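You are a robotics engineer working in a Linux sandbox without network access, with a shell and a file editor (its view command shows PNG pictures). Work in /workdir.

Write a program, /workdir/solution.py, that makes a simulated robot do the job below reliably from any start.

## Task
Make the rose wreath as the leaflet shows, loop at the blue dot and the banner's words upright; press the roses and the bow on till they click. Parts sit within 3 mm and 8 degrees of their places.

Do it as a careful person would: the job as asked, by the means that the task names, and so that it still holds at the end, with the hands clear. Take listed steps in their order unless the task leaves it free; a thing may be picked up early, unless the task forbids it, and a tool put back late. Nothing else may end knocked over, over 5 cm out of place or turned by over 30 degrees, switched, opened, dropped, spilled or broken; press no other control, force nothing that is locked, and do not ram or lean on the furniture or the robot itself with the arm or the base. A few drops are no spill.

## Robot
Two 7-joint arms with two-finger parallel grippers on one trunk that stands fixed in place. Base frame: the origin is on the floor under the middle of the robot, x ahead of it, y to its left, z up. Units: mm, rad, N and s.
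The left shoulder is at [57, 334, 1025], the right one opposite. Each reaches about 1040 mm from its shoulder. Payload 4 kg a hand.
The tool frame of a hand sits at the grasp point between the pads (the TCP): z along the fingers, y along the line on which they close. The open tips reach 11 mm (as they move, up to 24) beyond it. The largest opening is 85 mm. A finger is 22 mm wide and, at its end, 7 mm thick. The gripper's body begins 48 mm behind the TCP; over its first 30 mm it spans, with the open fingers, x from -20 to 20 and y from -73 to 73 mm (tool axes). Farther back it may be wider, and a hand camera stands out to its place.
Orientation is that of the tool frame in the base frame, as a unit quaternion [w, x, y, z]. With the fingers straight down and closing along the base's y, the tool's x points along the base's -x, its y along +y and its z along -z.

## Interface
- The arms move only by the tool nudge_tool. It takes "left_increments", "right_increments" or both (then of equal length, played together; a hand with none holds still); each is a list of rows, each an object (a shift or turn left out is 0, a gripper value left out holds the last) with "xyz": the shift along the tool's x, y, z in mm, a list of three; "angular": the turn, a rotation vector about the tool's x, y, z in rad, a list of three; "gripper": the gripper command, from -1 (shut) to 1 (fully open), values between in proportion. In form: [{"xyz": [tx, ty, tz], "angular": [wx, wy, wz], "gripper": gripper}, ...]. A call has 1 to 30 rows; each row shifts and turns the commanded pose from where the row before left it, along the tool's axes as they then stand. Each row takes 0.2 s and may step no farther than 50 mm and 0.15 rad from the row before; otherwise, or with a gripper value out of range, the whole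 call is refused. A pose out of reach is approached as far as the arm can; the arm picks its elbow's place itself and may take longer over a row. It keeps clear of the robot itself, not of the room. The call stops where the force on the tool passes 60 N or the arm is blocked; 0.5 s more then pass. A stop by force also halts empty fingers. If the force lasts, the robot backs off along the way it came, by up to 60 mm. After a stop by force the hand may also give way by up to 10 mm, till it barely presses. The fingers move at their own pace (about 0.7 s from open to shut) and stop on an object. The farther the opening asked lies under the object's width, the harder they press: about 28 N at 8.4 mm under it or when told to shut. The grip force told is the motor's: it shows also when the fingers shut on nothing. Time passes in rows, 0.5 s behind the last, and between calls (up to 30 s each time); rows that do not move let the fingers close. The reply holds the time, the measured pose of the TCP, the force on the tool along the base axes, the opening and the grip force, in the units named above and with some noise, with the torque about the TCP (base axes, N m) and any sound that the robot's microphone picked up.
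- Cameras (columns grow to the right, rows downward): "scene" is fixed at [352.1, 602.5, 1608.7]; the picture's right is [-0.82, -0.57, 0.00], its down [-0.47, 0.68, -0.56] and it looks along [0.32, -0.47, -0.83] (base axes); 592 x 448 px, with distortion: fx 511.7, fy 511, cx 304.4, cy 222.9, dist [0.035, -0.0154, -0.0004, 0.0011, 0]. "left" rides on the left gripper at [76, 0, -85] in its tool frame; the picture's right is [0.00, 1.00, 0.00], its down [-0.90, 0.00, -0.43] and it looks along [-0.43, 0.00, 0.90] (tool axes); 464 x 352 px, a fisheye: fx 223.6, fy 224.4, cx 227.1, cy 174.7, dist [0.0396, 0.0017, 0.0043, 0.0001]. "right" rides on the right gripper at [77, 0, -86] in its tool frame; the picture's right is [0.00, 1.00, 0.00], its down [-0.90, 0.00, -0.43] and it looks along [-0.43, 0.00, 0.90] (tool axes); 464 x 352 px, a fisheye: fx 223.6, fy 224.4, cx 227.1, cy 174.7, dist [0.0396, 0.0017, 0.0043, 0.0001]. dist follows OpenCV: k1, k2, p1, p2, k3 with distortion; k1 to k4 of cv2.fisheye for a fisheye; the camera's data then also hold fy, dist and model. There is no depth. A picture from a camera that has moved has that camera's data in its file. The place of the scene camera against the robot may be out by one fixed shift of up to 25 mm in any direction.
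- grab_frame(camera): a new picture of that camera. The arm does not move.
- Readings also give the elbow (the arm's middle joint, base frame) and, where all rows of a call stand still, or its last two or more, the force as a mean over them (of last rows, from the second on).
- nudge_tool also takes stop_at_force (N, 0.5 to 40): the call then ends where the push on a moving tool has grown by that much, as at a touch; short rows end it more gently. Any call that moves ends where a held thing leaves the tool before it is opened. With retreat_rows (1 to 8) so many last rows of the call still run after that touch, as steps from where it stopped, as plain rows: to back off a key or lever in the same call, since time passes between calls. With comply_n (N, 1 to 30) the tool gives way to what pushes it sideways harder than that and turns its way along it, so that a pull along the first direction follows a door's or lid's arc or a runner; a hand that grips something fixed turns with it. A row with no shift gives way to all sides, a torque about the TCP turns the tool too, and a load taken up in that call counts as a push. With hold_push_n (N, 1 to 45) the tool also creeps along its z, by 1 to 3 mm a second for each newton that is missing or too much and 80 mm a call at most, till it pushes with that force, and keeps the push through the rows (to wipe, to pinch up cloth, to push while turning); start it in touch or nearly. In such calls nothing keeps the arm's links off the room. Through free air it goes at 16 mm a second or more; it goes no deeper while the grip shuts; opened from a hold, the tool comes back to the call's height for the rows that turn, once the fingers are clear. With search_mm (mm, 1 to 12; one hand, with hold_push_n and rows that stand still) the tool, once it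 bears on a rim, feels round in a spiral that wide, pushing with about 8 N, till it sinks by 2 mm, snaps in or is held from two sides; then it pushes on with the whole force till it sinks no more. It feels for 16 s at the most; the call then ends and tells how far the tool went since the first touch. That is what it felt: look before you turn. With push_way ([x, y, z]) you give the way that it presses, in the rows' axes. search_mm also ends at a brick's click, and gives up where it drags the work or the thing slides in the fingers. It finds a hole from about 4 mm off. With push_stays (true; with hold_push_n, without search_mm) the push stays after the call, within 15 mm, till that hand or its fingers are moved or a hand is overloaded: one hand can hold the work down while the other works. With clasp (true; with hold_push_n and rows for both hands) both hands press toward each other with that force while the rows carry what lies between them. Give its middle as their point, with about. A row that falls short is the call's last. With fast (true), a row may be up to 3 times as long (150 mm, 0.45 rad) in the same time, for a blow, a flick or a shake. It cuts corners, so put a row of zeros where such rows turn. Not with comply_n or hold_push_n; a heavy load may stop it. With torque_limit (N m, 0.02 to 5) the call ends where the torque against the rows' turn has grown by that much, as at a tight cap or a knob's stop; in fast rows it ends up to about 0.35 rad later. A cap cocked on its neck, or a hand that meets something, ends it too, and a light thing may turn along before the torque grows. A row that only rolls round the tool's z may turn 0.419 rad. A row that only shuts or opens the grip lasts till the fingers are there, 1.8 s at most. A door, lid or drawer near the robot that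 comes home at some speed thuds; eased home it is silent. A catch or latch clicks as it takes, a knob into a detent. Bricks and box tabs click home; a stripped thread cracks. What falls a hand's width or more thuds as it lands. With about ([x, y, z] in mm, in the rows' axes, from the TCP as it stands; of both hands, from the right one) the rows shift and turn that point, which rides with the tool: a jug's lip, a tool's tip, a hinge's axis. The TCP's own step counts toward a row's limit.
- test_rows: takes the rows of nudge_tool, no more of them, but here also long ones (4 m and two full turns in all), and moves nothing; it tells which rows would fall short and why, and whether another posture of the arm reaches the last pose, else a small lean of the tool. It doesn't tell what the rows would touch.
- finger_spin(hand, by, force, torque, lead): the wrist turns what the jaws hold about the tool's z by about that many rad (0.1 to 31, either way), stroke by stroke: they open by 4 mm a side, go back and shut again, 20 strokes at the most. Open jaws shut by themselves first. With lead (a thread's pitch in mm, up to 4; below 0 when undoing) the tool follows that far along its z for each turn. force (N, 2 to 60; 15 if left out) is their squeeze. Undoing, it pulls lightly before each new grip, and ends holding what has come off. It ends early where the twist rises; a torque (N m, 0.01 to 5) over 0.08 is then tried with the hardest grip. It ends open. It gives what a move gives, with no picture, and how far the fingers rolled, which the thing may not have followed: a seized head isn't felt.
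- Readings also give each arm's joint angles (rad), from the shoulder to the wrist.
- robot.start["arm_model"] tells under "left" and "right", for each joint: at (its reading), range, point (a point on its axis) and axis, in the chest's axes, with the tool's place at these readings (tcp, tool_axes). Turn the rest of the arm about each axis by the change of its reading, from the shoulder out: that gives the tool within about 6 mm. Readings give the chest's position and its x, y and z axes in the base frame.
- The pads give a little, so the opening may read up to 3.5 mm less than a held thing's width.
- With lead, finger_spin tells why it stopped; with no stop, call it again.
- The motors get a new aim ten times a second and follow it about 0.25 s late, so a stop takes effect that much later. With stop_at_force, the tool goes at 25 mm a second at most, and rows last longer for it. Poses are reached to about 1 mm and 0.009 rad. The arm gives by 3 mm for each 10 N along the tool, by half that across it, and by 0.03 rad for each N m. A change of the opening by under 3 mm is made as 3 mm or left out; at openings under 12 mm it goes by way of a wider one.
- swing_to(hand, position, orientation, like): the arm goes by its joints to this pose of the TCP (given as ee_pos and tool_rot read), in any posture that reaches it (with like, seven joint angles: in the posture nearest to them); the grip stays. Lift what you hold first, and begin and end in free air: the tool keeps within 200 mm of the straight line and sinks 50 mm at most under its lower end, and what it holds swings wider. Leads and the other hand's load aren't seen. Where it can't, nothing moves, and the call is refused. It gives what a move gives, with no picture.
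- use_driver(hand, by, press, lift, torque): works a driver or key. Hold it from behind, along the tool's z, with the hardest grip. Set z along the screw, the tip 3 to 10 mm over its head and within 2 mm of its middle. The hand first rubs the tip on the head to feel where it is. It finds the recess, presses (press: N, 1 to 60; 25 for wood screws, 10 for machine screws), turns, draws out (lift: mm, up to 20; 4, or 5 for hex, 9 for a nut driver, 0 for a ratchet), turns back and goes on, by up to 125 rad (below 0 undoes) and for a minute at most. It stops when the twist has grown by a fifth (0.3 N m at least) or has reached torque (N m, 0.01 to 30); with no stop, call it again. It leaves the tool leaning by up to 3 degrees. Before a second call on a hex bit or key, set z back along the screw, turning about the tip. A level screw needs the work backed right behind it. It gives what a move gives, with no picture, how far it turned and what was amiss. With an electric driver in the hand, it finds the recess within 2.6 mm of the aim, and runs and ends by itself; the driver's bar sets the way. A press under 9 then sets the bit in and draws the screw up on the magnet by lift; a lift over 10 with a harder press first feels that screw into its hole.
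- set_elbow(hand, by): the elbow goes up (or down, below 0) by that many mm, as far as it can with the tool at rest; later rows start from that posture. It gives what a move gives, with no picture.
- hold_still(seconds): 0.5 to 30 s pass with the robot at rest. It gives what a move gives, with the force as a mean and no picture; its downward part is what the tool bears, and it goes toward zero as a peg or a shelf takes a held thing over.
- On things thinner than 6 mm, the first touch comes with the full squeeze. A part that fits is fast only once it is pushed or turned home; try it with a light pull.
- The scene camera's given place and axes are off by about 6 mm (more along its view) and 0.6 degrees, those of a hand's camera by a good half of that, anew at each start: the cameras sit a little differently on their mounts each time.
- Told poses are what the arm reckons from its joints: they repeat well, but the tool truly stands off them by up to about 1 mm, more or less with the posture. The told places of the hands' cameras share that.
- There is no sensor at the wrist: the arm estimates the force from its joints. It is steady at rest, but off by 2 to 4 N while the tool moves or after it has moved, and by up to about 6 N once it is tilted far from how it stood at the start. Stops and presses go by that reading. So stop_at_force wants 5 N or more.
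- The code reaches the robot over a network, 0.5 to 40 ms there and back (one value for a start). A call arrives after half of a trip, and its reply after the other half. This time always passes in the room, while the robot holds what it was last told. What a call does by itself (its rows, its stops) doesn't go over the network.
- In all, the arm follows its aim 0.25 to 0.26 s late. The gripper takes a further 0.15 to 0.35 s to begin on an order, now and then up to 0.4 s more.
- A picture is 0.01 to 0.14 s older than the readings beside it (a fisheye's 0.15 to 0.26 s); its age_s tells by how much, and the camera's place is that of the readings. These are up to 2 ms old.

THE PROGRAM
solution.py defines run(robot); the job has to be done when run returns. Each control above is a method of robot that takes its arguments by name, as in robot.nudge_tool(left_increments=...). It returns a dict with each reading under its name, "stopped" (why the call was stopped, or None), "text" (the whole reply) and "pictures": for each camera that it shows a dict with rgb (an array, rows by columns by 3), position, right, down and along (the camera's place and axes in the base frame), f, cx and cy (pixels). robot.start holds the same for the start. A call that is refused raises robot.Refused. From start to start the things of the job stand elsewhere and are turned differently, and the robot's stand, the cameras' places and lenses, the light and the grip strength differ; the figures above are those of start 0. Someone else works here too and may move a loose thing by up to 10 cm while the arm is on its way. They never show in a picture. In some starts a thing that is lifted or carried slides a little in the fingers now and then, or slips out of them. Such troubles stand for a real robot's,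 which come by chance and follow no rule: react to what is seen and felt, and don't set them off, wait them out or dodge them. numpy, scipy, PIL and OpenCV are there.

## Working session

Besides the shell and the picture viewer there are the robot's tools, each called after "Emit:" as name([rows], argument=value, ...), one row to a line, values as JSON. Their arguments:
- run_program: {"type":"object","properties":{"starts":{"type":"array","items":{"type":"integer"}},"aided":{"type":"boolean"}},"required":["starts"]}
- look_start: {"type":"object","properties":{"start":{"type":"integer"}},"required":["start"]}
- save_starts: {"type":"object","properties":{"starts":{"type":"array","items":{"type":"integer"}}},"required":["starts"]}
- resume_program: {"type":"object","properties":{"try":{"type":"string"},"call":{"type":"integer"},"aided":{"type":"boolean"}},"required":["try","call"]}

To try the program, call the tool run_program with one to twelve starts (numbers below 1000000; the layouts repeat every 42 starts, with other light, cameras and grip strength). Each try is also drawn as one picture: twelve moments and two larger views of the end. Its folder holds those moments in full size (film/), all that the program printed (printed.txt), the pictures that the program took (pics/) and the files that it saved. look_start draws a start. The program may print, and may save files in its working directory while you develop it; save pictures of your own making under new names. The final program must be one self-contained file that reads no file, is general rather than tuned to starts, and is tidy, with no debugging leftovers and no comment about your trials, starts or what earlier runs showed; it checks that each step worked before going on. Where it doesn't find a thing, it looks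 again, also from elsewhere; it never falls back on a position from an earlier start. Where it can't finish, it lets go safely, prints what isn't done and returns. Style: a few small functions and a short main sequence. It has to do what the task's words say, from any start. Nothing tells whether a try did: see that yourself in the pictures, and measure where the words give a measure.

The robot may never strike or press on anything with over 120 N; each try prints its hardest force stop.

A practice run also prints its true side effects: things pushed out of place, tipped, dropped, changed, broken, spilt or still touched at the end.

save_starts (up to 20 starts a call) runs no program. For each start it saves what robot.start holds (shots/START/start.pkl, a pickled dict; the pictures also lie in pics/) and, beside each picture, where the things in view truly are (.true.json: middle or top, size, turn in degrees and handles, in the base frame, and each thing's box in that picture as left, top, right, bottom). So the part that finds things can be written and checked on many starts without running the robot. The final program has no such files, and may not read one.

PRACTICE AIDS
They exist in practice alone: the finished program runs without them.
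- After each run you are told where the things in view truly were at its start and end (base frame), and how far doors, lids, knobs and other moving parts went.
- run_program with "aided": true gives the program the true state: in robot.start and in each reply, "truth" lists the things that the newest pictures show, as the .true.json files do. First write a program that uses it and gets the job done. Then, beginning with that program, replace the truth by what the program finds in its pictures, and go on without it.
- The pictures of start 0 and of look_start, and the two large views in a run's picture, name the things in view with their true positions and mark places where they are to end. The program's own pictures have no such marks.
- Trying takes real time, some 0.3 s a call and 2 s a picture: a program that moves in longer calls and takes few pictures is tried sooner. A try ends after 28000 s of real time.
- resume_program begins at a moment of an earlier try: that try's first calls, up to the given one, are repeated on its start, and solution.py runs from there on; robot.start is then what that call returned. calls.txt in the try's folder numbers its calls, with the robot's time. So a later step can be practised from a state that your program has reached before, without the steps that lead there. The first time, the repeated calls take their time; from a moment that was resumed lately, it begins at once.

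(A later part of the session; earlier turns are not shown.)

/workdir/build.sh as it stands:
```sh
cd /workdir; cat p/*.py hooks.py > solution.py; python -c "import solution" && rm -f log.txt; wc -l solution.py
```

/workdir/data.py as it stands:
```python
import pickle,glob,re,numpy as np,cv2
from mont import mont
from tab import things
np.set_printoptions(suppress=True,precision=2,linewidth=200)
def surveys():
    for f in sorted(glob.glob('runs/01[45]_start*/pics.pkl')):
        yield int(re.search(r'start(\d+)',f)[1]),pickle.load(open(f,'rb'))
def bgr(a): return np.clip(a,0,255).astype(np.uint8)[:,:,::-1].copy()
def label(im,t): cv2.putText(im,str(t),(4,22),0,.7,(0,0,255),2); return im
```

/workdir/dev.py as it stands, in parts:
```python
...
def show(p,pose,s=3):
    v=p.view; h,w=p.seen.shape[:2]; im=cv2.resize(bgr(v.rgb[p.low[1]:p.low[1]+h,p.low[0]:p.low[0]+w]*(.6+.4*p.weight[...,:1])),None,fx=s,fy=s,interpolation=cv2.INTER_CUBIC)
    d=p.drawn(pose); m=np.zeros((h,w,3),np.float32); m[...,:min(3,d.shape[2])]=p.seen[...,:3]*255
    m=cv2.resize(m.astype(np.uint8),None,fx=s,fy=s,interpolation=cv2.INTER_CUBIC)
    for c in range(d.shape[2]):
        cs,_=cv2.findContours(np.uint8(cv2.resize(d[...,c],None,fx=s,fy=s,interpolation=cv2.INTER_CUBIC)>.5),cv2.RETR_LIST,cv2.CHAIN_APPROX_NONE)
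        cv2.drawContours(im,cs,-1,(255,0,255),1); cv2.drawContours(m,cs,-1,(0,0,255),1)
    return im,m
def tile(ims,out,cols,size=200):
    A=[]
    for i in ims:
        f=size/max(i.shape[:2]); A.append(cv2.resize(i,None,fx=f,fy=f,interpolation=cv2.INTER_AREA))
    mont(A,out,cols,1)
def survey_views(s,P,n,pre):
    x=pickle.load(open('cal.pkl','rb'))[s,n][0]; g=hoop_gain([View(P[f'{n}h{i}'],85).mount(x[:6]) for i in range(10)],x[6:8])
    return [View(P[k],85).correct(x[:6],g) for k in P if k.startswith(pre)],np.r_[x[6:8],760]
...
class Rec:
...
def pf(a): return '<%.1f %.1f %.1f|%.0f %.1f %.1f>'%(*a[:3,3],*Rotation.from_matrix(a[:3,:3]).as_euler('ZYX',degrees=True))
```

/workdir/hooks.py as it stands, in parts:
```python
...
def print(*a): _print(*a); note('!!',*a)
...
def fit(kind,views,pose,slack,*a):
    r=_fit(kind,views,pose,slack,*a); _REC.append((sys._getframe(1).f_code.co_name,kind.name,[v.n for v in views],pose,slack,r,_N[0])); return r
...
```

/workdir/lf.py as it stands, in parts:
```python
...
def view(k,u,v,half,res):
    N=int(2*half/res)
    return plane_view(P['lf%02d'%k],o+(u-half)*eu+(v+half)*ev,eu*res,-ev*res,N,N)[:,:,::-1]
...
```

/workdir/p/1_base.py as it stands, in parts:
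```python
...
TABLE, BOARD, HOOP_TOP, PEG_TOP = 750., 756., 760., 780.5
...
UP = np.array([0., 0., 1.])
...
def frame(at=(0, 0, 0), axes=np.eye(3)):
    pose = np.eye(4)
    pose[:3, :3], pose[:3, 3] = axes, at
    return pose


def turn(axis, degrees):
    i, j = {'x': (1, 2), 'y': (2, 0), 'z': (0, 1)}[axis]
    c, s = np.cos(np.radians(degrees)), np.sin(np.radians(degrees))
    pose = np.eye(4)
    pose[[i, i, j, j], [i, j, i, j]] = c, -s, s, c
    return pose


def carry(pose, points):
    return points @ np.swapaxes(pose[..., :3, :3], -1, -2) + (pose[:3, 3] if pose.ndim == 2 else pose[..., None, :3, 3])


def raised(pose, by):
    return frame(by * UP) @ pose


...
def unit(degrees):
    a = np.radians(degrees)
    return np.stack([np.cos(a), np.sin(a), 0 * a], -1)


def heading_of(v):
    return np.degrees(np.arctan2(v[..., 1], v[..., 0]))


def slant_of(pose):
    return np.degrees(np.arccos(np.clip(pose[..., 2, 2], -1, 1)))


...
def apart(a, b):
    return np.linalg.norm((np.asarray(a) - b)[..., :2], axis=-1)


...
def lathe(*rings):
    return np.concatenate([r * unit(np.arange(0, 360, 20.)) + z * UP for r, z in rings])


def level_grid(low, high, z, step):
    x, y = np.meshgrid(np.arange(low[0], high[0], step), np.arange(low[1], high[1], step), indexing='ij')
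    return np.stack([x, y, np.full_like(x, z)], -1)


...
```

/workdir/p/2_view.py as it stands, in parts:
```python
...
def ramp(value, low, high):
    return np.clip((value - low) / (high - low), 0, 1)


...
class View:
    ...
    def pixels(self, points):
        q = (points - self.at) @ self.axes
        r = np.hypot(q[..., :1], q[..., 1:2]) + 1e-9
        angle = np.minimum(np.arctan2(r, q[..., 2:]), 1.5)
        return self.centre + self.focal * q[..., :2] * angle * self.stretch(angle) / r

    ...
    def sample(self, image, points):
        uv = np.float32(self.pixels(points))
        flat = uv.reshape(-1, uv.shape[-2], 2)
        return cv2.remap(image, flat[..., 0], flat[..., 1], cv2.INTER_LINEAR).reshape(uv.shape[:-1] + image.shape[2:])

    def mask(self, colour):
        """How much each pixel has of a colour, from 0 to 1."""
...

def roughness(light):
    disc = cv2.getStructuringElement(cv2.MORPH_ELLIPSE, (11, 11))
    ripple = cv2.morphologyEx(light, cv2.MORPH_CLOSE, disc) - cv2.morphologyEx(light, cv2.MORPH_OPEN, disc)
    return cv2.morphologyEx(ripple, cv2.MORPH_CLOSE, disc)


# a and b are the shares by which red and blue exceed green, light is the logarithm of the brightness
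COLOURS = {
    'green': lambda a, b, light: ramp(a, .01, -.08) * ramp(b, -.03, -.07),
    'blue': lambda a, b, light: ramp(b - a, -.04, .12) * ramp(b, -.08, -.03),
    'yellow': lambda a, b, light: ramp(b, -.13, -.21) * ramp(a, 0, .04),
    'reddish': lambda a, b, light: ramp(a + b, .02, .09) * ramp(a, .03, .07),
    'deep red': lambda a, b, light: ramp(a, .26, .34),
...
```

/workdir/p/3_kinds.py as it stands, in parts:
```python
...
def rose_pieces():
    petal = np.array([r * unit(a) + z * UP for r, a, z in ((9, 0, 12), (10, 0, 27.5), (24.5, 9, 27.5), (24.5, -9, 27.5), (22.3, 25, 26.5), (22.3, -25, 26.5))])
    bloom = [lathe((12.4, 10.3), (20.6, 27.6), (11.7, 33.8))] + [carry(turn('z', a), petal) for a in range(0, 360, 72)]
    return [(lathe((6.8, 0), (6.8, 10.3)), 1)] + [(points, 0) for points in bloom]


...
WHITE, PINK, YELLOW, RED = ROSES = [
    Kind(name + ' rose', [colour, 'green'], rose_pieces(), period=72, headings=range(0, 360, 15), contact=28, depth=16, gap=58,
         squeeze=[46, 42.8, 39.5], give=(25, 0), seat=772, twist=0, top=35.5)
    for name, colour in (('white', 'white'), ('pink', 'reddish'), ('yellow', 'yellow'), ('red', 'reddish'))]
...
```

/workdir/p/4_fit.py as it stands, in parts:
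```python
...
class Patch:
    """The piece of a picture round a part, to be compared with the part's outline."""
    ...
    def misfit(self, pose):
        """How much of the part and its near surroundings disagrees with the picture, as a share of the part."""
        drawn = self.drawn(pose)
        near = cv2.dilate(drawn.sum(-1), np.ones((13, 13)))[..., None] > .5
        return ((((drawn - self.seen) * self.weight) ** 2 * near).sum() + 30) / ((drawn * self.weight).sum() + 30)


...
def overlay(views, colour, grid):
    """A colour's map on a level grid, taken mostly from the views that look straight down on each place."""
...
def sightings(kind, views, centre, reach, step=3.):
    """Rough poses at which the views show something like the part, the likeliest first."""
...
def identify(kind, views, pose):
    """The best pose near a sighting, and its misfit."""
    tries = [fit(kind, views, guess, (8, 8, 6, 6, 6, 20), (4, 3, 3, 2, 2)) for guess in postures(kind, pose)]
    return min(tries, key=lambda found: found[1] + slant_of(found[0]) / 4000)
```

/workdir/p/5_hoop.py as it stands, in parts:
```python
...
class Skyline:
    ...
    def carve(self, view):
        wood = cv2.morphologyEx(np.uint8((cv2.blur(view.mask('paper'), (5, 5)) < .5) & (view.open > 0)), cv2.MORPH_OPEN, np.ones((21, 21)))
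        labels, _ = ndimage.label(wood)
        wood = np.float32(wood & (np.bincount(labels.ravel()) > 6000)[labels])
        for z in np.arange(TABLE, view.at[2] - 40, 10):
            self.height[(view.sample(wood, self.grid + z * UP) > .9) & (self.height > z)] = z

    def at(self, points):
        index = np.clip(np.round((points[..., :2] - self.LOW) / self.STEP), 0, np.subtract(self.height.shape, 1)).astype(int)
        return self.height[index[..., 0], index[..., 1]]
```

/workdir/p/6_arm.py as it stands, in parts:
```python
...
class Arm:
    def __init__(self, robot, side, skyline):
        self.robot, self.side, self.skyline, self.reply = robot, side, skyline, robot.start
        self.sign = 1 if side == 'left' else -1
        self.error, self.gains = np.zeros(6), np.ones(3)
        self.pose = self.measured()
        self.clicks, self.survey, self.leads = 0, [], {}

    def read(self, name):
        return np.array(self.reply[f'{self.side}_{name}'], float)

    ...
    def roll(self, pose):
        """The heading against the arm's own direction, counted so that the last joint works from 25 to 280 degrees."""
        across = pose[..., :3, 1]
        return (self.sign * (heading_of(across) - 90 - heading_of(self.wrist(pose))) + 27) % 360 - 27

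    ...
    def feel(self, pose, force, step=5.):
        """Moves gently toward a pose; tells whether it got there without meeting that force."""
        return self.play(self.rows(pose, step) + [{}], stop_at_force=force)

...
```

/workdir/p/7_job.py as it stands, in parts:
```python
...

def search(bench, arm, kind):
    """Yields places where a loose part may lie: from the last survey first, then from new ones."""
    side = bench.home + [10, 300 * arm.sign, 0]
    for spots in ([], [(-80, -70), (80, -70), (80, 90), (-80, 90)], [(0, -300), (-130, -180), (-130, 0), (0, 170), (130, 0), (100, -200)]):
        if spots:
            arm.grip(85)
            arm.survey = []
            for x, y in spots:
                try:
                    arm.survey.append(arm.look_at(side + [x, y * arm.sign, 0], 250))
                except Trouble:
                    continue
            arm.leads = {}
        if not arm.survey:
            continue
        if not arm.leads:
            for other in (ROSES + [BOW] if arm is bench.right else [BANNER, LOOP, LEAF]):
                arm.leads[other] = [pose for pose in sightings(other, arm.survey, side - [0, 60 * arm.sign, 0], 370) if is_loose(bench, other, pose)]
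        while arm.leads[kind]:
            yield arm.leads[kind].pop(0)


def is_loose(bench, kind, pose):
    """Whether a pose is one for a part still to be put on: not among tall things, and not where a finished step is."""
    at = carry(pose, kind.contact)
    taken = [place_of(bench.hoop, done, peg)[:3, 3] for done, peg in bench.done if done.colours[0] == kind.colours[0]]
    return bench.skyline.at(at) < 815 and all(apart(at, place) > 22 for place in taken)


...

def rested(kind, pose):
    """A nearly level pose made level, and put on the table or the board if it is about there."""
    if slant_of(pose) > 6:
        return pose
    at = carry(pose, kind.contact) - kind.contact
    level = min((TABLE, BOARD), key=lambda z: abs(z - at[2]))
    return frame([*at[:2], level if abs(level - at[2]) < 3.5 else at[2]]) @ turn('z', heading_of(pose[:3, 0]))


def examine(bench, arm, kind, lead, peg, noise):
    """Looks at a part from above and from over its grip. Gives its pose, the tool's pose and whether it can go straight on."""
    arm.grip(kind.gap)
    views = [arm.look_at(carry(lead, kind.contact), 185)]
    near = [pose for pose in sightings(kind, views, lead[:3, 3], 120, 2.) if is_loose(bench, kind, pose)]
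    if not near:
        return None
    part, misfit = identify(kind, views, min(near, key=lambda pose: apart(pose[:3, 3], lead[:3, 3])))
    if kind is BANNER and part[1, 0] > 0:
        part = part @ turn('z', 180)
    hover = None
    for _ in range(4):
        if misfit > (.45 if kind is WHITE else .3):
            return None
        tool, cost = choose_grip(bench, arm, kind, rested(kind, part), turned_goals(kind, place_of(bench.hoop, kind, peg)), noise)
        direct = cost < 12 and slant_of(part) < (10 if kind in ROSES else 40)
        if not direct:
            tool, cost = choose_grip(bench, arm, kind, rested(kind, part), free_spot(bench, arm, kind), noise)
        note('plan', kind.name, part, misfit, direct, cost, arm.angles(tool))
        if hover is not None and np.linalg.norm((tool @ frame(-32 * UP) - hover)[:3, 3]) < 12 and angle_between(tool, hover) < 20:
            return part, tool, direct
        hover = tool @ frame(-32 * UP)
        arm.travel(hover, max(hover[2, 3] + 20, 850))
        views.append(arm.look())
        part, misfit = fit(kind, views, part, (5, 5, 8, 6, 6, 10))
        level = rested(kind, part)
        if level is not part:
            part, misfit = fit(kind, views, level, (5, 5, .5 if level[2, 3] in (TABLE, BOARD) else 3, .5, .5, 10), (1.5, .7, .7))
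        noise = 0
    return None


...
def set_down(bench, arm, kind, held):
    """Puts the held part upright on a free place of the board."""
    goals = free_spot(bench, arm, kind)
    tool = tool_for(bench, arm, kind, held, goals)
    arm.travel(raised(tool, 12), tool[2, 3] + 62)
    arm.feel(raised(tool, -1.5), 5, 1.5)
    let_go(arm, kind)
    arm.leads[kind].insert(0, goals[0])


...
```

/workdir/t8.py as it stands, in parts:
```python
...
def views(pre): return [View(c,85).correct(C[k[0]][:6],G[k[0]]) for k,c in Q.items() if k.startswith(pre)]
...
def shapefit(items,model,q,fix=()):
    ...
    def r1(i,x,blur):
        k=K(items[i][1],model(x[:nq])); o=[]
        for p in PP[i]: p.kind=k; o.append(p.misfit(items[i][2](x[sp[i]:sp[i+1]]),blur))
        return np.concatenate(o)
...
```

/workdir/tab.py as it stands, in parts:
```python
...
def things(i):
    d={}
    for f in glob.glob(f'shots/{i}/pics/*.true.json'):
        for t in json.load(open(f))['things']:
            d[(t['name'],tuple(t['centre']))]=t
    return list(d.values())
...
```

View /workdir/v/a.png

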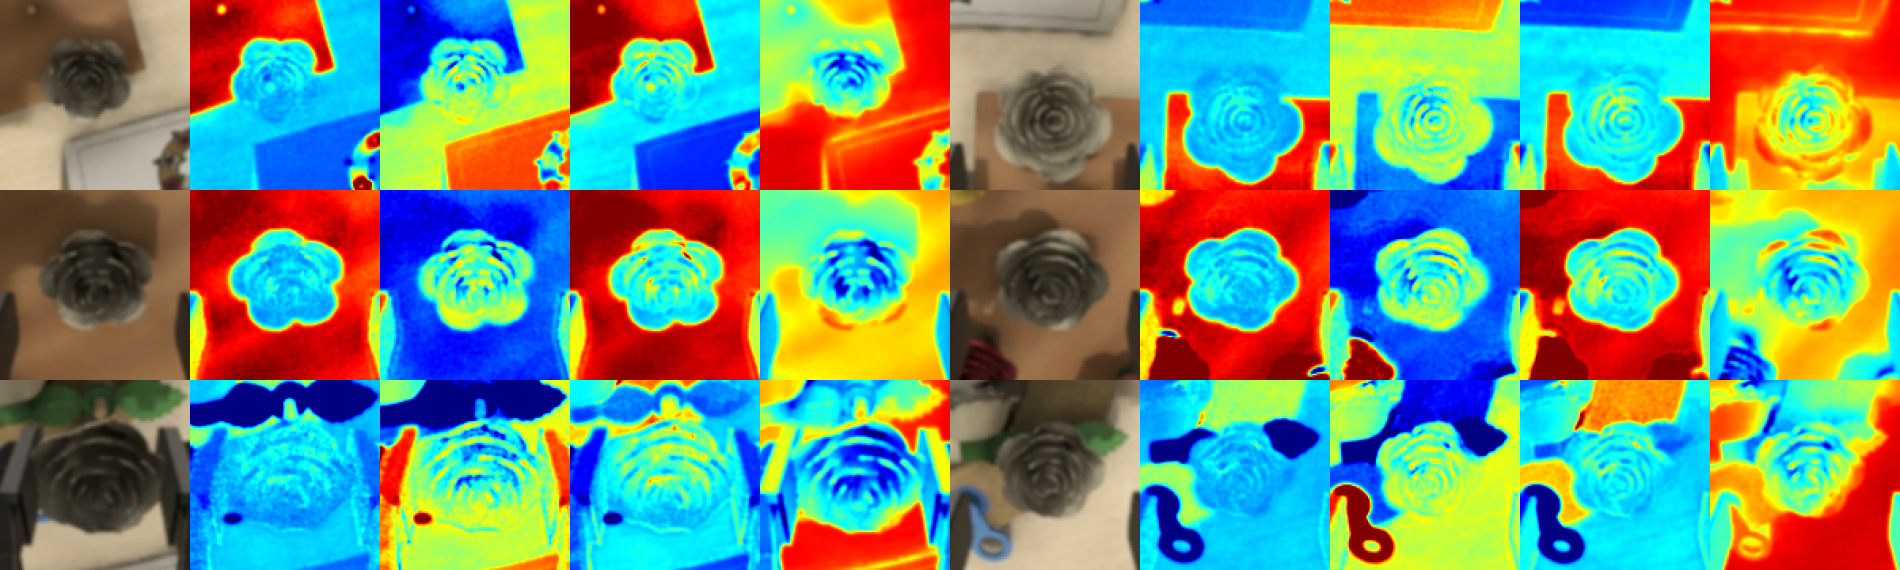

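```bash
cd /workdir && cat > t13.py <<'E'
from dev import *
R=Rec('018')
def disc(n): return cv2.getStructuringElement(cv2.MORPH_ELLIPSE,(n,n))
def busy(light):
    g=np.hypot(*np.gradient(light))
    return cv2.erode(cv2.morphologyEx(cv2.GaussianBlur(g,(0,0),1),cv2.MORPH_CLOSE,disc(15)),disc(5))
COLOURS['w2']=lambda a,b,l: cv2.morphologyEx(ramp(a-b,.21,.15)*ramp(abs(a-.04),.07,.04)*ramp(b,-.035,-.055)*ramp(busy(l),.012,.028),cv2.MORPH_OPEN,disc(5))
A=[]
def chans(v,c,r=60):
    u,w=v.pixels(np.array(c,float)).astype(int); u=np.clip(u,r,464-r); w=np.clip(w,r,352-r); s=np.s_[w-r:w+r,u-r:u+r]
    f=lambda x: cv2.cvtColor(np.uint8(255*x[s]*v.open[s]),cv2.COLOR_GRAY2BGR)
    return [bgr(v.rgb[s]),f(v.mask('white')),f(v.mask('w2'))]
for i,c in ((68,[697,-170,784]),(69,[697,-170,784]),(66,[519,-267,784]),(74,[466,-330,784]),(75,[596,67,820]),(76,[596,67,800]),(71,[457,-332,770]),(72,[457,-332,770])):
    A+=chans(R.v(i),c)
for s,P in surveys():
    W,H=survey_views(s,P,'R','Rb'); T=[t for t in things(s%42) if t['name']=='wreath rose']
    for t in T:
        c=np.array(t['centre'],float)+[0,0,8]
        v=min([v for v in W],key=lambda v:np.linalg.norm(v.at-c)+1000*(v.sample(v.open,c+level_grid((-20,-20),(21,21),0,10)).mean()<.9))
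        pts=c+level_grid((-8,-8),(9,9),0,4)
        if v.sample(v.mask('reddish')+v.mask('yellow'),pts).mean()<.3: 
            o=chans(v,c,45); label(o[1],s); A+=o
tile(A,'v/a.png',12,155)
E
python t13.py
```

```text
(no output)
```

View /workdir/v/a.png

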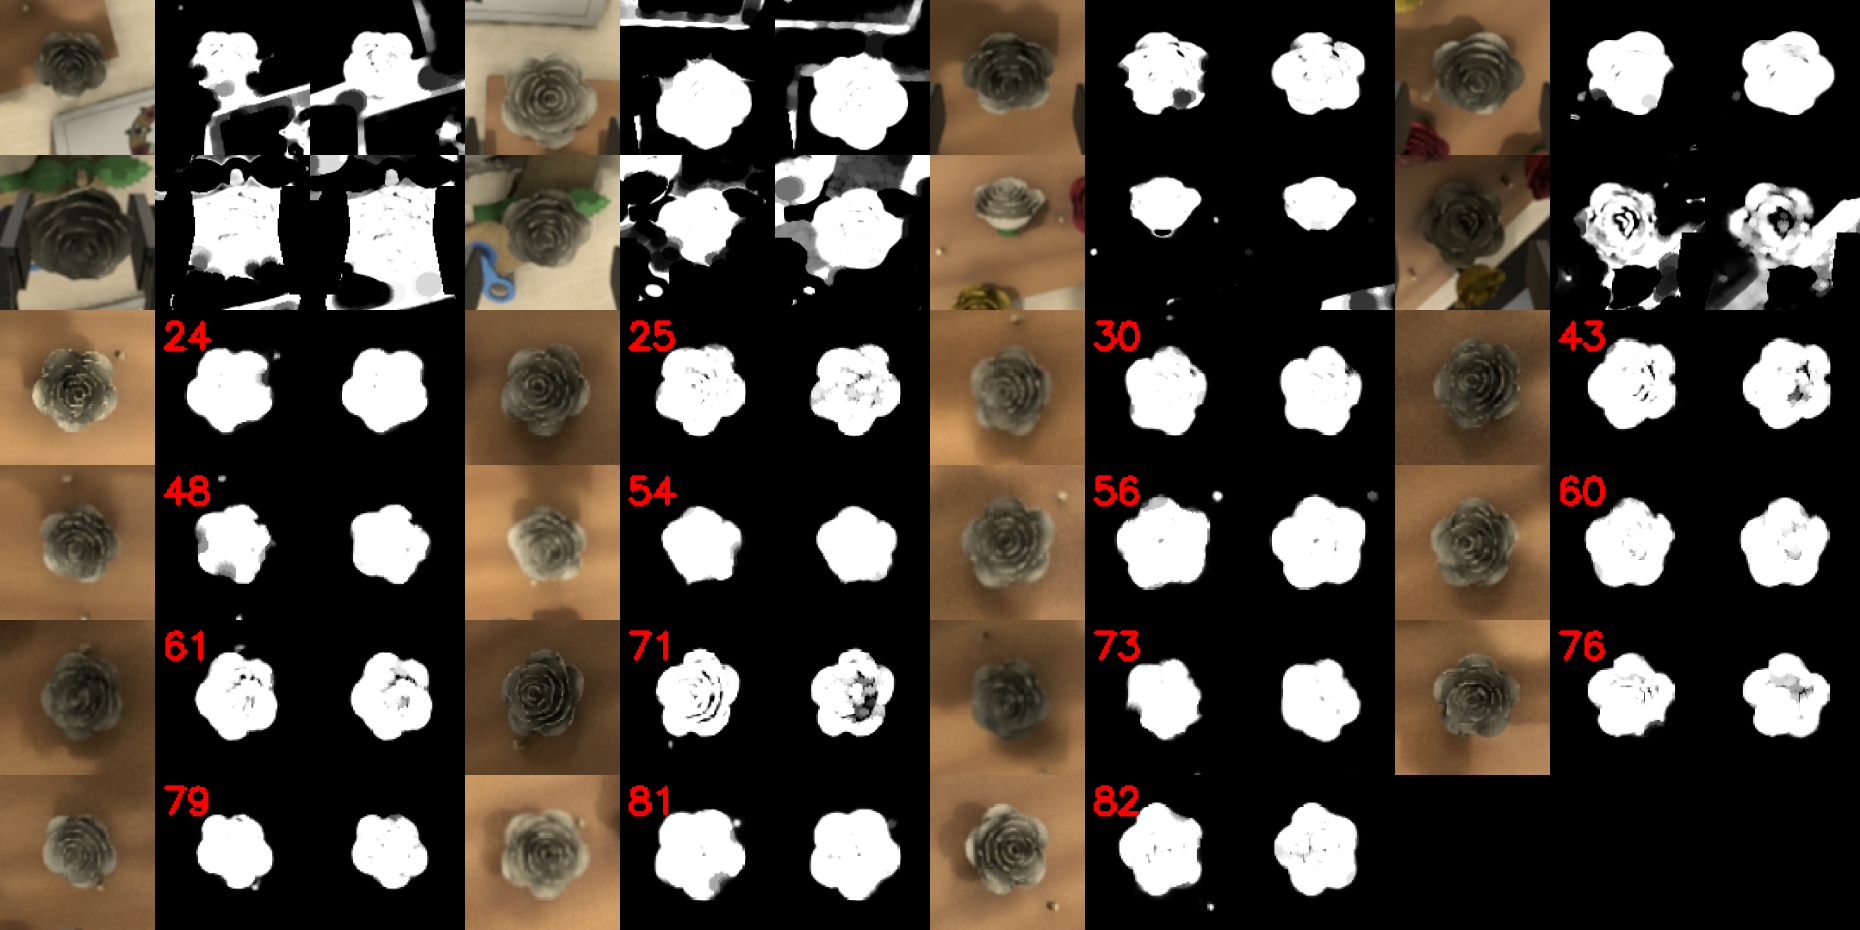

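```bash
cd /workdir && cat > t13.py <<'E'
from dev import *
R=Rec('018')
def disc(n): return cv2.getStructuringElement(cv2.MORPH_ELLIPSE,(n,n))
def closed(im,k): return cv2.morphologyEx(im,cv2.MORPH_CLOSE,k)
def w2(a,b,light):
    busy=cv2.erode(closed(cv2.GaussianBlur(np.hypot(*np.gradient(light)),(0,0),1),disc(13)),disc(5))
    dark=ramp(light-np.percentile(light,90),-.2,-.5)
    board=closed(cv2.morphologyEx(COLOURS['board'](a,b,light),cv2.MORPH_OPEN,np.ones((7,7))),np.ones((61,61)))
    neutral=ramp(a-b,.21,.15)*ramp(abs(a-.04),.07,.04)*ramp(b,-.03,-.05)
    return cv2.morphologyEx(closed(neutral*np.maximum(board,dark*ramp(busy,.012,.028)),disc(5)),cv2.MORPH_OPEN,disc(7))
COLOURS['w2']=w2
A=[]
def chans(v,c,r=60):
    u,w=v.pixels(np.array(c,float)).astype(int); u=np.clip(u,r,464-r); w=np.clip(w,r,352-r); s=np.s_[w-r:w+r,u-r:u+r]
    f=lambda x: cv2.cvtColor(np.uint8(255*x[s]*v.open[s]),cv2.COLOR_GRAY2BGR)
    return [bgr(v.rgb[s]),f(v.mask('white')),f(v.mask('w2'))]
for i,c in ((68,[697,-170,784]),(69,[697,-170,784]),(66,[519,-267,784]),(74,[466,-330,784]),(75,[596,67,820]),(76,[596,67,800]),(71,[457,-332,770]),(72,[457,-332,770])):
    A+=chans(R.v(i),c)
WH={}
for s,P in surveys():
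    W,H=survey_views(s,P,'R','Rb'); T=[t for t in things(s%42) if t['name']=='wreath rose']
    for v in W: v.masks['white']=v.mask('w2')
    S=[p for p in sightings(WHITE,W,H+[0,-300,0],280)]
    print(s,[tuple(p[:2,3].astype(int).tolist()) for p in S])
    S=[p for p in S if min(apart(t['centre'],p[:3,3]) for t in T)>20 and p[0,3]>380]
    for v in W: del v.masks['white']
    for p in S[:2]:
        c=p[:3,3]+[0,0,25]
        v=min([v for v in W],key=lambda v:np.linalg.norm(v.at-c)+1000*(v.sample(v.open,c+level_grid((-20,-20),(21,21),0,10)).mean()<.9))
        o=chans(v,c,45); label(o[1],s); A+=o
tile(A,'v/a.png',12,150)
E
python t13.py
```

```text
24 [(714, -424), (783, -262), (546, -385), (546, -337), (945, -193), (948, -331), (546, -502)]
25 [(745, -341), (646, -419), (475, -335), (475, -548), (475, -497), (886, -233), (853, -365), (679, -704)]
30 [(633, -334), (717, -211), (801, -271), (837, -127), (417, -352)]
43 [(540, -320), (624, -230), (282, -575), (630, -494), (375, -401), (753, -275), (345, -410)]
48 [(729, -236), (948, -176), (525, -308), (768, -98), (894, -173), (471, -476)]
54 [(601, -318), (748, -201), (469, -330), (475, -393), (400, -567), (847, -270), (466, -231), (685, -612), (541, -492)]
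56 [(616, -337), (709, -277), (436, -283), (343, -634), (703, -541), (430, -430), (802, -319), (385, -628), (520, -550)]
60 [(647, -356), (767, -257), (485, -368), (488, -506), (479, -437), (428, -608), (854, -296), (905, -299)]
61 [(671, -344), (788, -212), (473, -272), (473, -461), (473, -374), (380, -575), (704, -500), (848, -275), (902, -278), (539, -497)]
71 [(627, -366), (792, -255), (474, -414), (477, -372), (474, -339), (477, -507), (858, -321), (705, -552), (381, -594), (684, -639), (756, -543)]
73 [(590, -436), (776, -307), (971, -520), (482, -457), (902, -376), (494, -394), (857, -370), (758, -589), (965, -478), (482, -505), (434, -661), (704, -610), (893, -247)]
76 [(692, -275), (779, -209), (524, -257), (953, -227), (434, -548), (899, -227), (479, -554), (539, -320), (512, -359), (503, -431)]
79 [(560, -344), (722, -227), (437, -236), (692, -491), (359, -566), (428, -407), (731, -488), (860, -281), (803, -272), (440, -305)]
81 [(698, -377), (788, -254), (527, -392), (539, -278), (536, -455), (941, -278), (902, -275), (479, -560), (539, -233), (779, -491), (893, -185)]
82 [(600, -367), (765, -208), (483, -400), (492, -352), (438, -571), (852, -268), (906, -133), (906, -274)]
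```

View /workdir/v/a.png

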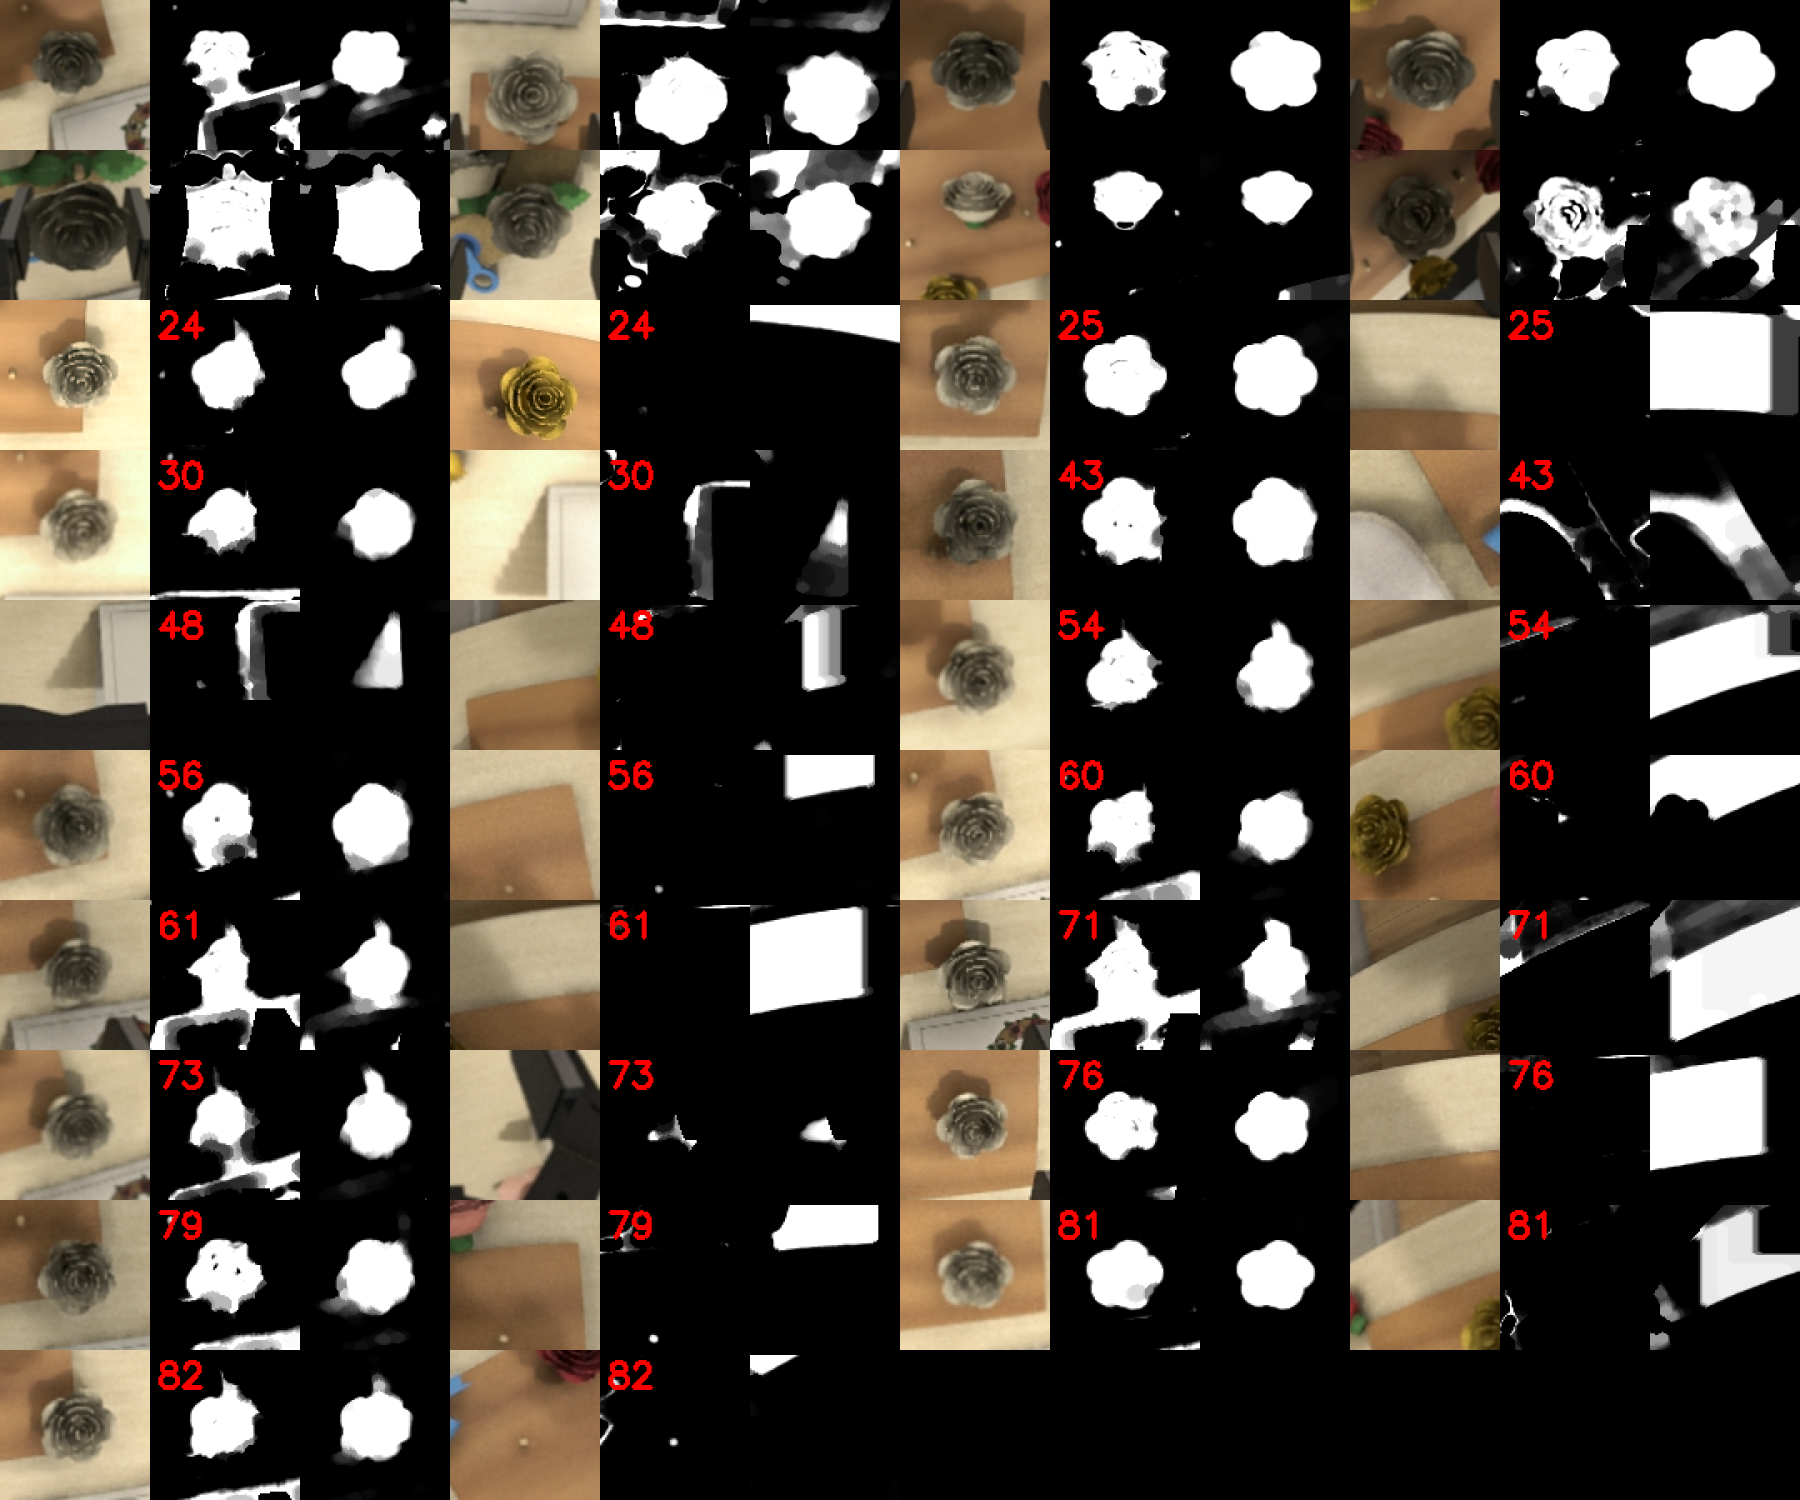

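```bash
cd /workdir && python - <<'E'
s=open('p/2_view.py').read()
a=s.index('def roughness'); b=s.index('# a and b are')
s=s[:a]+'''def disc(size):
    return cv2.getStructuringElement(cv2.MORPH_ELLIPSE, (size, size))


def closed(image, kernel):
    return cv2.morphologyEx(image, cv2.MORPH_CLOSE, kernel)


def opened(image, kernel):
    return cv2.morphologyEx(image, cv2.MORPH_OPEN, kernel)


def white_petals(a, b, light):
    """They have the table's hue, but are full of edges, and either darker than the table or amid the board."""
    hue = ramp(a - b, .21, .15) * ramp(abs(a - .04), .07, .04) * ramp(b, -.03, -.05)
    edges = cv2.erode(closed(cv2.GaussianBlur(np.hypot(*np.gradient(light)), (0, 0), 1), disc(15)), disc(5))
    dark = ramp(light - np.percentile(light, 90), -.2, -.5)
    amid = closed(opened(COLOURS['board'](a, b, light), disc(7)), np.ones((61, 61)))
    return opened(closed(hue * ramp(edges, .012, .028) * np.maximum(dark, amid), disc(5)), disc(7))


'''+s[b:]
import re
s=re.sub(r"    'white': lambda.*\n","    'white': white_petals,\n",s)
open('p/2_view.py','w').write(s)
s=open('p/5_hoop.py').read()
s=s.replace("cv2.morphologyEx(np.uint8((cv2.blur(view.mask('paper'), (5, 5)) < .5) & (view.open > 0)), cv2.MORPH_OPEN, np.ones((21, 21)))","opened(np.uint8((cv2.blur(view.mask('paper'), (5, 5)) < .5) & (view.open > 0)), np.ones((21, 21)))")
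open('p/5_hoop.py','w').write(s)
E
cat > t14.py <<'E'
from dev import *
import t8
R=Rec('018')
T=[t for t in things(32) if t['name']=='wreath rose']
print([(t['centre'],t['foot_top_z']) for t in T])
V=[R.v(i) for i in range(61,75)]
items=[]
for k in (PINK,YELLOW,RED):
    for p in sightings(k,V[:4],np.array([530,-300,756.]),280):
        vs=[v for v in V if v.sample(v.open,p[:3,3]+level_grid((-26,-26),(27,27),20,6.5)).mean()>.97]
        q,m=identify(k,vs[:3],p); q,m=fit(k,vs,q,(5,5,5,4,4,20))
        ang=[int(np.degrees(np.arctan2(apart(v.at,q[:3,3]),v.at[2]-785))) for v in vs]
        print(k.name,pf(q),'%.2f'%m,ang)
        items.append((k,vs,q))
vs=[R.v(65),R.v(66)]+t8.views('Rrose'); q,m=fit(WHITE,vs,frame([519,-267,756])@turn('z',8),(5,5,5,4,4,20)); print(pf(q),m,len(vs))
items.append((WHITE,vs,q))
A=[]
for k,vs,q in items:
    q=frame([*q[:2,3],756])@turn('z',heading_of(q[:3,0])); q,m=fit(k,vs,q,(5,5,.01,.01,.01,20))
    for v in sorted(vs,key=lambda v:-apart(v.at,q[:3,3])/(v.at[2]-785)/np.linalg.norm(v.at-q[:3,3]))[:5]: A+=show(Patch(v,k,q),q)[:1]
tile(A,'v/a.png',10,190)
E
python t14.py
```

```text
[([519.0, -267.0, 774.0], [756.0, 791.0]), ([443.0, -190.0, 774.0], [756.0, 791.0]), ([672.0, -290.0, 774.0], [756.0, 791.0]), ([464.0, -396.0, 774.0], [756.0, 791.0]), ([551.0, -370.0, 774.0], [756.0, 791.0])]
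pink rose <443.4 -188.6 754.8|-4 -0.7 3.5> 0.05 [5, 41]
pink rose <550.7 -369.8 754.9|20 0.9 -0.1> 0.09 [44, 38, 9, 30, 38, 29]
yellow rose <670.9 -289.6 753.7|33 2.0 -0.6> 0.15 [29, 26, 49, 39, 37]
yellow rose <408.6 -298.2 753.8|6 -0.5 2.3> 0.29 [25, 42, 30, 37, 27, 70, 20, 16]
red rose <581.9 -161.3 754.7|-1 -3.9 3.3> 0.05 [36, 9, 33, 48]
red rose <462.8 -395.9 754.4|48 3.0 0.4> 0.10 [46, 14, 40, 19, 63, 27]
<518.7 -265.8 756.0|10 -0.6 -0.2> 0.3719318 11
```

View /workdir/v/a.png

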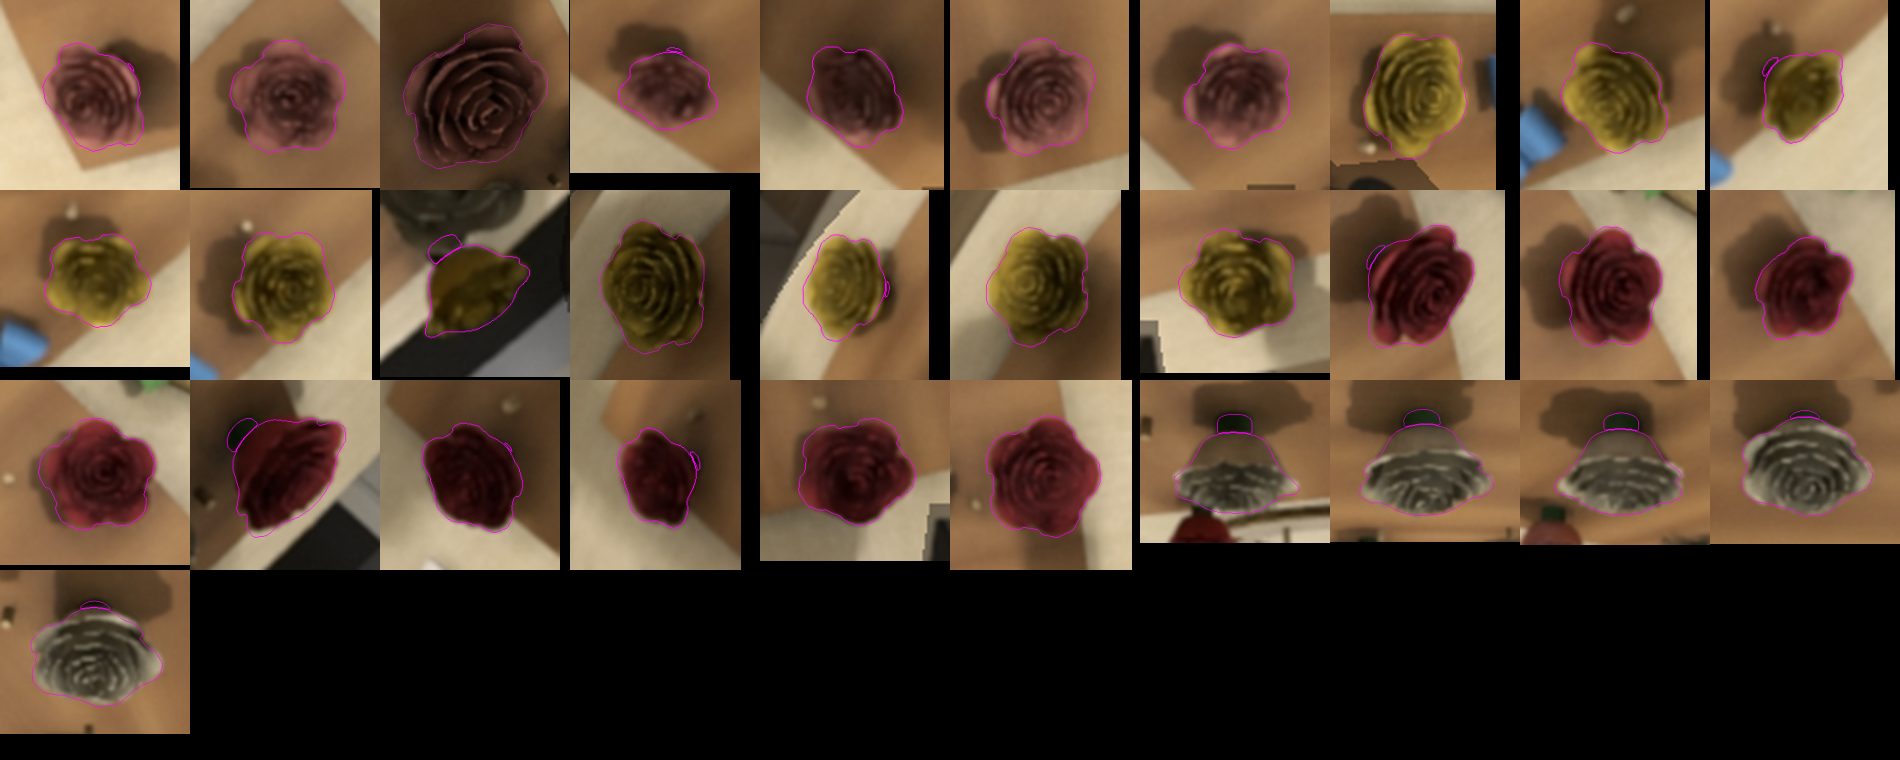

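```bash
cd /workdir && sed -i 's/p.misfit(items\[i\]\[2\](x\[sp\[i\]:sp\[i+1\]\]),blur)/p.residual(items[i][2](x[sp[i]:sp[i+1]]),blur)/' t8.py && cat >> t14.py <<'E'
def rose(q):
    r0,r1,z1,r2,z2,rt,zt,rp,zp,rw,zw,aw=q
    petal=np.array([r*unit(a)+z*UP for r,a,z in((9,0,12),(10,0,zp),(rp,9,zp),(rp,-9,zp),(rw,aw*2,zw),(rw,-aw*2,zw))])
    return [(lathe((6.8,0),(6.8,10.3)),1),(lathe((r0,10.3),(r1,z1),(r2,z2),(rt,zt)),0)]+[(carry(turn('z',72*i),petal),0) for i in range(5)]
up=lambda x:frame([x[0],x[1],756])@turn('z',x[2]*3)
I=[([v for v in vs if Patch(v,k,q).misfit(q)<.16],k.colours,up,np.r_[q[:2,3],heading_of(q[:3,0])/3]) for k,vs,q in items]
ims=t8.shapefit(I,rose,np.array([12.4,20.3,26,17.5,31.5,11,34.5,24.5,27.5,22.3,26.5,12.5]))
E
python t14.py
```

```text
[([519.0, -267.0, 774.0], [756.0, 791.0]), ([443.0, -190.0, 774.0], [756.0, 791.0]), ([672.0, -290.0, 774.0], [756.0, 791.0]), ([464.0, -396.0, 774.0], [756.0, 791.0]), ([551.0, -370.0, 774.0], [756.0, 791.0])]
pink rose <443.4 -188.6 754.8|-4 -0.7 3.5> 0.05 [5, 41]
pink rose <550.7 -369.8 754.9|20 0.9 -0.1> 0.09 [44, 38, 9, 30, 38, 29]
yellow rose <670.9 -289.6 753.7|33 2.0 -0.6> 0.15 [29, 26, 49, 39, 37]
yellow rose <408.6 -298.2 753.8|6 -0.5 2.3> 0.29 [25, 42, 30, 37, 27, 70, 20, 16]
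red rose <581.9 -161.3 754.7|-1 -3.9 3.3> 0.05 [36, 9, 33, 48]
red rose <462.8 -395.9 754.4|48 3.0 0.4> 0.10 [46, 14, 40, 19, 63, 27]
<518.7 -265.8 756.0|10 -0.6 -0.2> 0.3719318 11
shape [13.57 20.57 26.07 19.49 28.5  11.58 33.06 24.49 26.13 21.86 26.18 13.98] res 2769.8506
 pose [ 443.03 -190.14   -1.33]
 pose [ 551.15 -369.58    6.77]
 pose [ 671.38 -288.35   11.06]
 pose [ 408.98 -298.96    2.06]
 pose [ 580.18 -162.7    -0.43]
 pose [ 464.05 -394.9    16.2 ]
 pose [ 518.89 -265.79    3.5 ]
```

```bash
cd /workdir && python - <<'E'
s=open('p/3_kinds.py').read()
a=s.index('    petal = np.array'); b=s.index("    return [(lathe((6.8, 0), (6.8, 10.3)), 1)] + [(points, 0) for points in bloom]")
s=s[:a]+'''    petal = np.array([r * unit(a) + 26.1 * UP for r, a in ((10, 0), (24.5, 9), (24.5, -9), (21.9, 28), (21.9, -28))] + [(9, 0, 12)])
    bloom = [lathe((13.5, 10.3), (20.5, 26), (19.5, 28.5), (11.6, 33.1))] + [carry(turn('z', a), petal) for a in range(0, 360, 72)]
'''+s[b:]
open('p/3_kinds.py','w').write(s)

s=open('p/7_job.py').read()
s=s.replace('''            arm.leads = {}
        if not arm.survey:''','''            arm.leads = {}
            arm.board = outline_of_board(arm.survey, side)
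        if not arm.survey:''')
s=s.replace('''def search(bench, arm, kind):''','''def outline_of_board(views, about):
    """The corners of the board that the parts are laid out on."""
    grid = level_grid(about - 230, about + 230, BOARD, 2.)
    labels, _ = ndimage.label(opened(overlay(views, 'board', grid), disc(7)) > .5)
    return cv2.boxPoints(cv2.minAreaRect(np.float32(grid[labels == labels[60:-60, 60:-60].max(initial=0, where=labels[60:-60, 60:-60] == np.bincount(labels[60:-60, 60:-60].ravel(), minlength=2)[1:].argmax() + 1)][:, :2])))


def search(bench, arm, kind):''')
open('p/7_job.py','w').write(s)
E
python - <<'E'
s=open('/workdir/p/7_job.py').read()
a=s.index('def outline_of_board'); b=s.index('def search(')
s=s[:a]+'''def outline_of_board(views, about):
    """The corners of the board on which the parts are laid out."""
    grid = level_grid(about - 230, about + 230, BOARD, 2.)
    labels, _ = ndimage.label(opened(overlay(views, 'board', grid), disc(7)) > .5)
    board = labels == 1 + np.bincount(labels[apart(grid, about) < 130], minlength=2)[1:].argmax()
    return cv2.boxPoints(cv2.minAreaRect(np.float32(grid[board][:, :2])))


'''+s[b:]
a=s.index('def rested('); b=s.index('def examine(')
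s=s[:a]+'''def floor_under(arm, at):
    return BOARD if cv2.pointPolygonTest(arm.board, tuple(map(float, at[:2])), True) > -2.5 else TABLE


def rested(arm, kind, pose):
    """A nearly level pose made level, and put on the table or the board if it is about there."""
    if slant_of(pose) > (15 if kind in ROSES else 6):
        return pose
    at = carry(pose, kind.contact) - kind.contact
    floor = floor_under(arm, at)
    return frame([*at[:2], floor if at[2] < floor + (9 if kind in ROSES else 3.5) else at[2]]) @ turn('z', heading_of(pose[:3, 0]))


'''+s[b:]
s=s.replace('rested(kind, part)','rested(arm, kind, part)')
s=s.replace("direct = cost < 12 and slant_of(part) < (10 if kind in ROSES else 40)","direct = cost < 12 and slant_of(part) < (15 if kind in ROSES else 40)")
s=s.replace("(5, 5, .5 if level[2, 3] in (TABLE, BOARD) else 3, .5, .5, 10)","(5, 5, .1 if level[2, 3] in (TABLE, BOARD) else 3, .2, .2, 10)")
s=s.replace("if misfit > (.45 if kind is WHITE else .3):","if misfit > .3:")
s=s.replace("return bench.skyline.at(at) < 815 and","return at[0] > 340 and bench.skyline.at(at) < 815 and")
s=s.replace("arm.feel(raised(tool, -1.5), 5, 1.5)","arm.feel(raised(tool, -1.5), 8, 1.5)")
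open('/workdir/p/7_job.py','w').write(s)
s=open('/workdir/p/6_arm.py').read()
s=s.replace("self.clicks, self.survey, self.leads = 0, [], {}","self.clicks, self.survey, self.leads, self.board = 0, [], {}, None")
open('/workdir/p/6_arm.py','w').write(s)
E
cd /workdir; cat > t15.py <<'E'
from dev import *
for s,P in surveys():
    W,H=survey_views(s,P,'R','Rb'); b=outline_of_board(W,H+[10,-300,0]); T=[t for t in things(s%42) if t['name']=='wreath rose']
    print(s,np.linalg.norm(b-np.roll(b,1,0),axis=1)[:2].round(),[(int(cv2.pointPolygonTest(b,tuple(t['centre'][:2]),True)),int(t['foot_top_z'][0])) for t in T])
E
python t15.py; sh build.sh
```

```text
24 [276. 294.] [(109, 756), (0, 756), (3, 756), (7, 756), (-21, 730)]
25 [279. 298.] [(128, 756), (8, 756), (81, 756), (-20, 750), (79, 756)]
30 [300. 278.] [(108, 756), (34, 756), (-17, 730), (-9, 750), (49, 756)]
43 [278. 298.] [(114, 756), (-19, 730), (54, 756), (-17, 733), (72, 756)]
48 [276. 298.] [(112, 756), (8, 756), (13, 756), (3, 756), (-18, 733)]
54 [297. 278.] [(116, 756), (-15, 730), (95, 756), (17, 756), (-23, 733)]
56 [276. 296.] [(79, 756), (1, 756), (33, 756), (-17, 737), (28, 756)]
60 [302. 279.] [(112, 756), (28, 756), (-20, 733), (6, 756), (36, 756)]
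61 [296. 276.] [(119, 756), (3, 756), (42, 756), (-28, 730), (99, 756)]
71 [278. 298.] [(107, 756), (-9, 750), (69, 756), (75, 756), (43, 756)]
73 [299. 279.] [(95, 756), (22, 756), (102, 756), (14, 756), (12, 756)]
76 [276. 299.] [(114, 756), (15, 756), (83, 756), (26, 756), (19, 756)]
79 [276. 298.] [(116, 756), (-16, 733), (21, 756), (-15, 730), (58, 756)]
81 [294. 276.] [(107, 756), (61, 756), (-4, 756), (-16, 730), (20, 756)]
82 [280. 300.] [(103, 756), (-17, 733), (60, 756), (20, 756), (-25, 733)]
1061 solution.py
```

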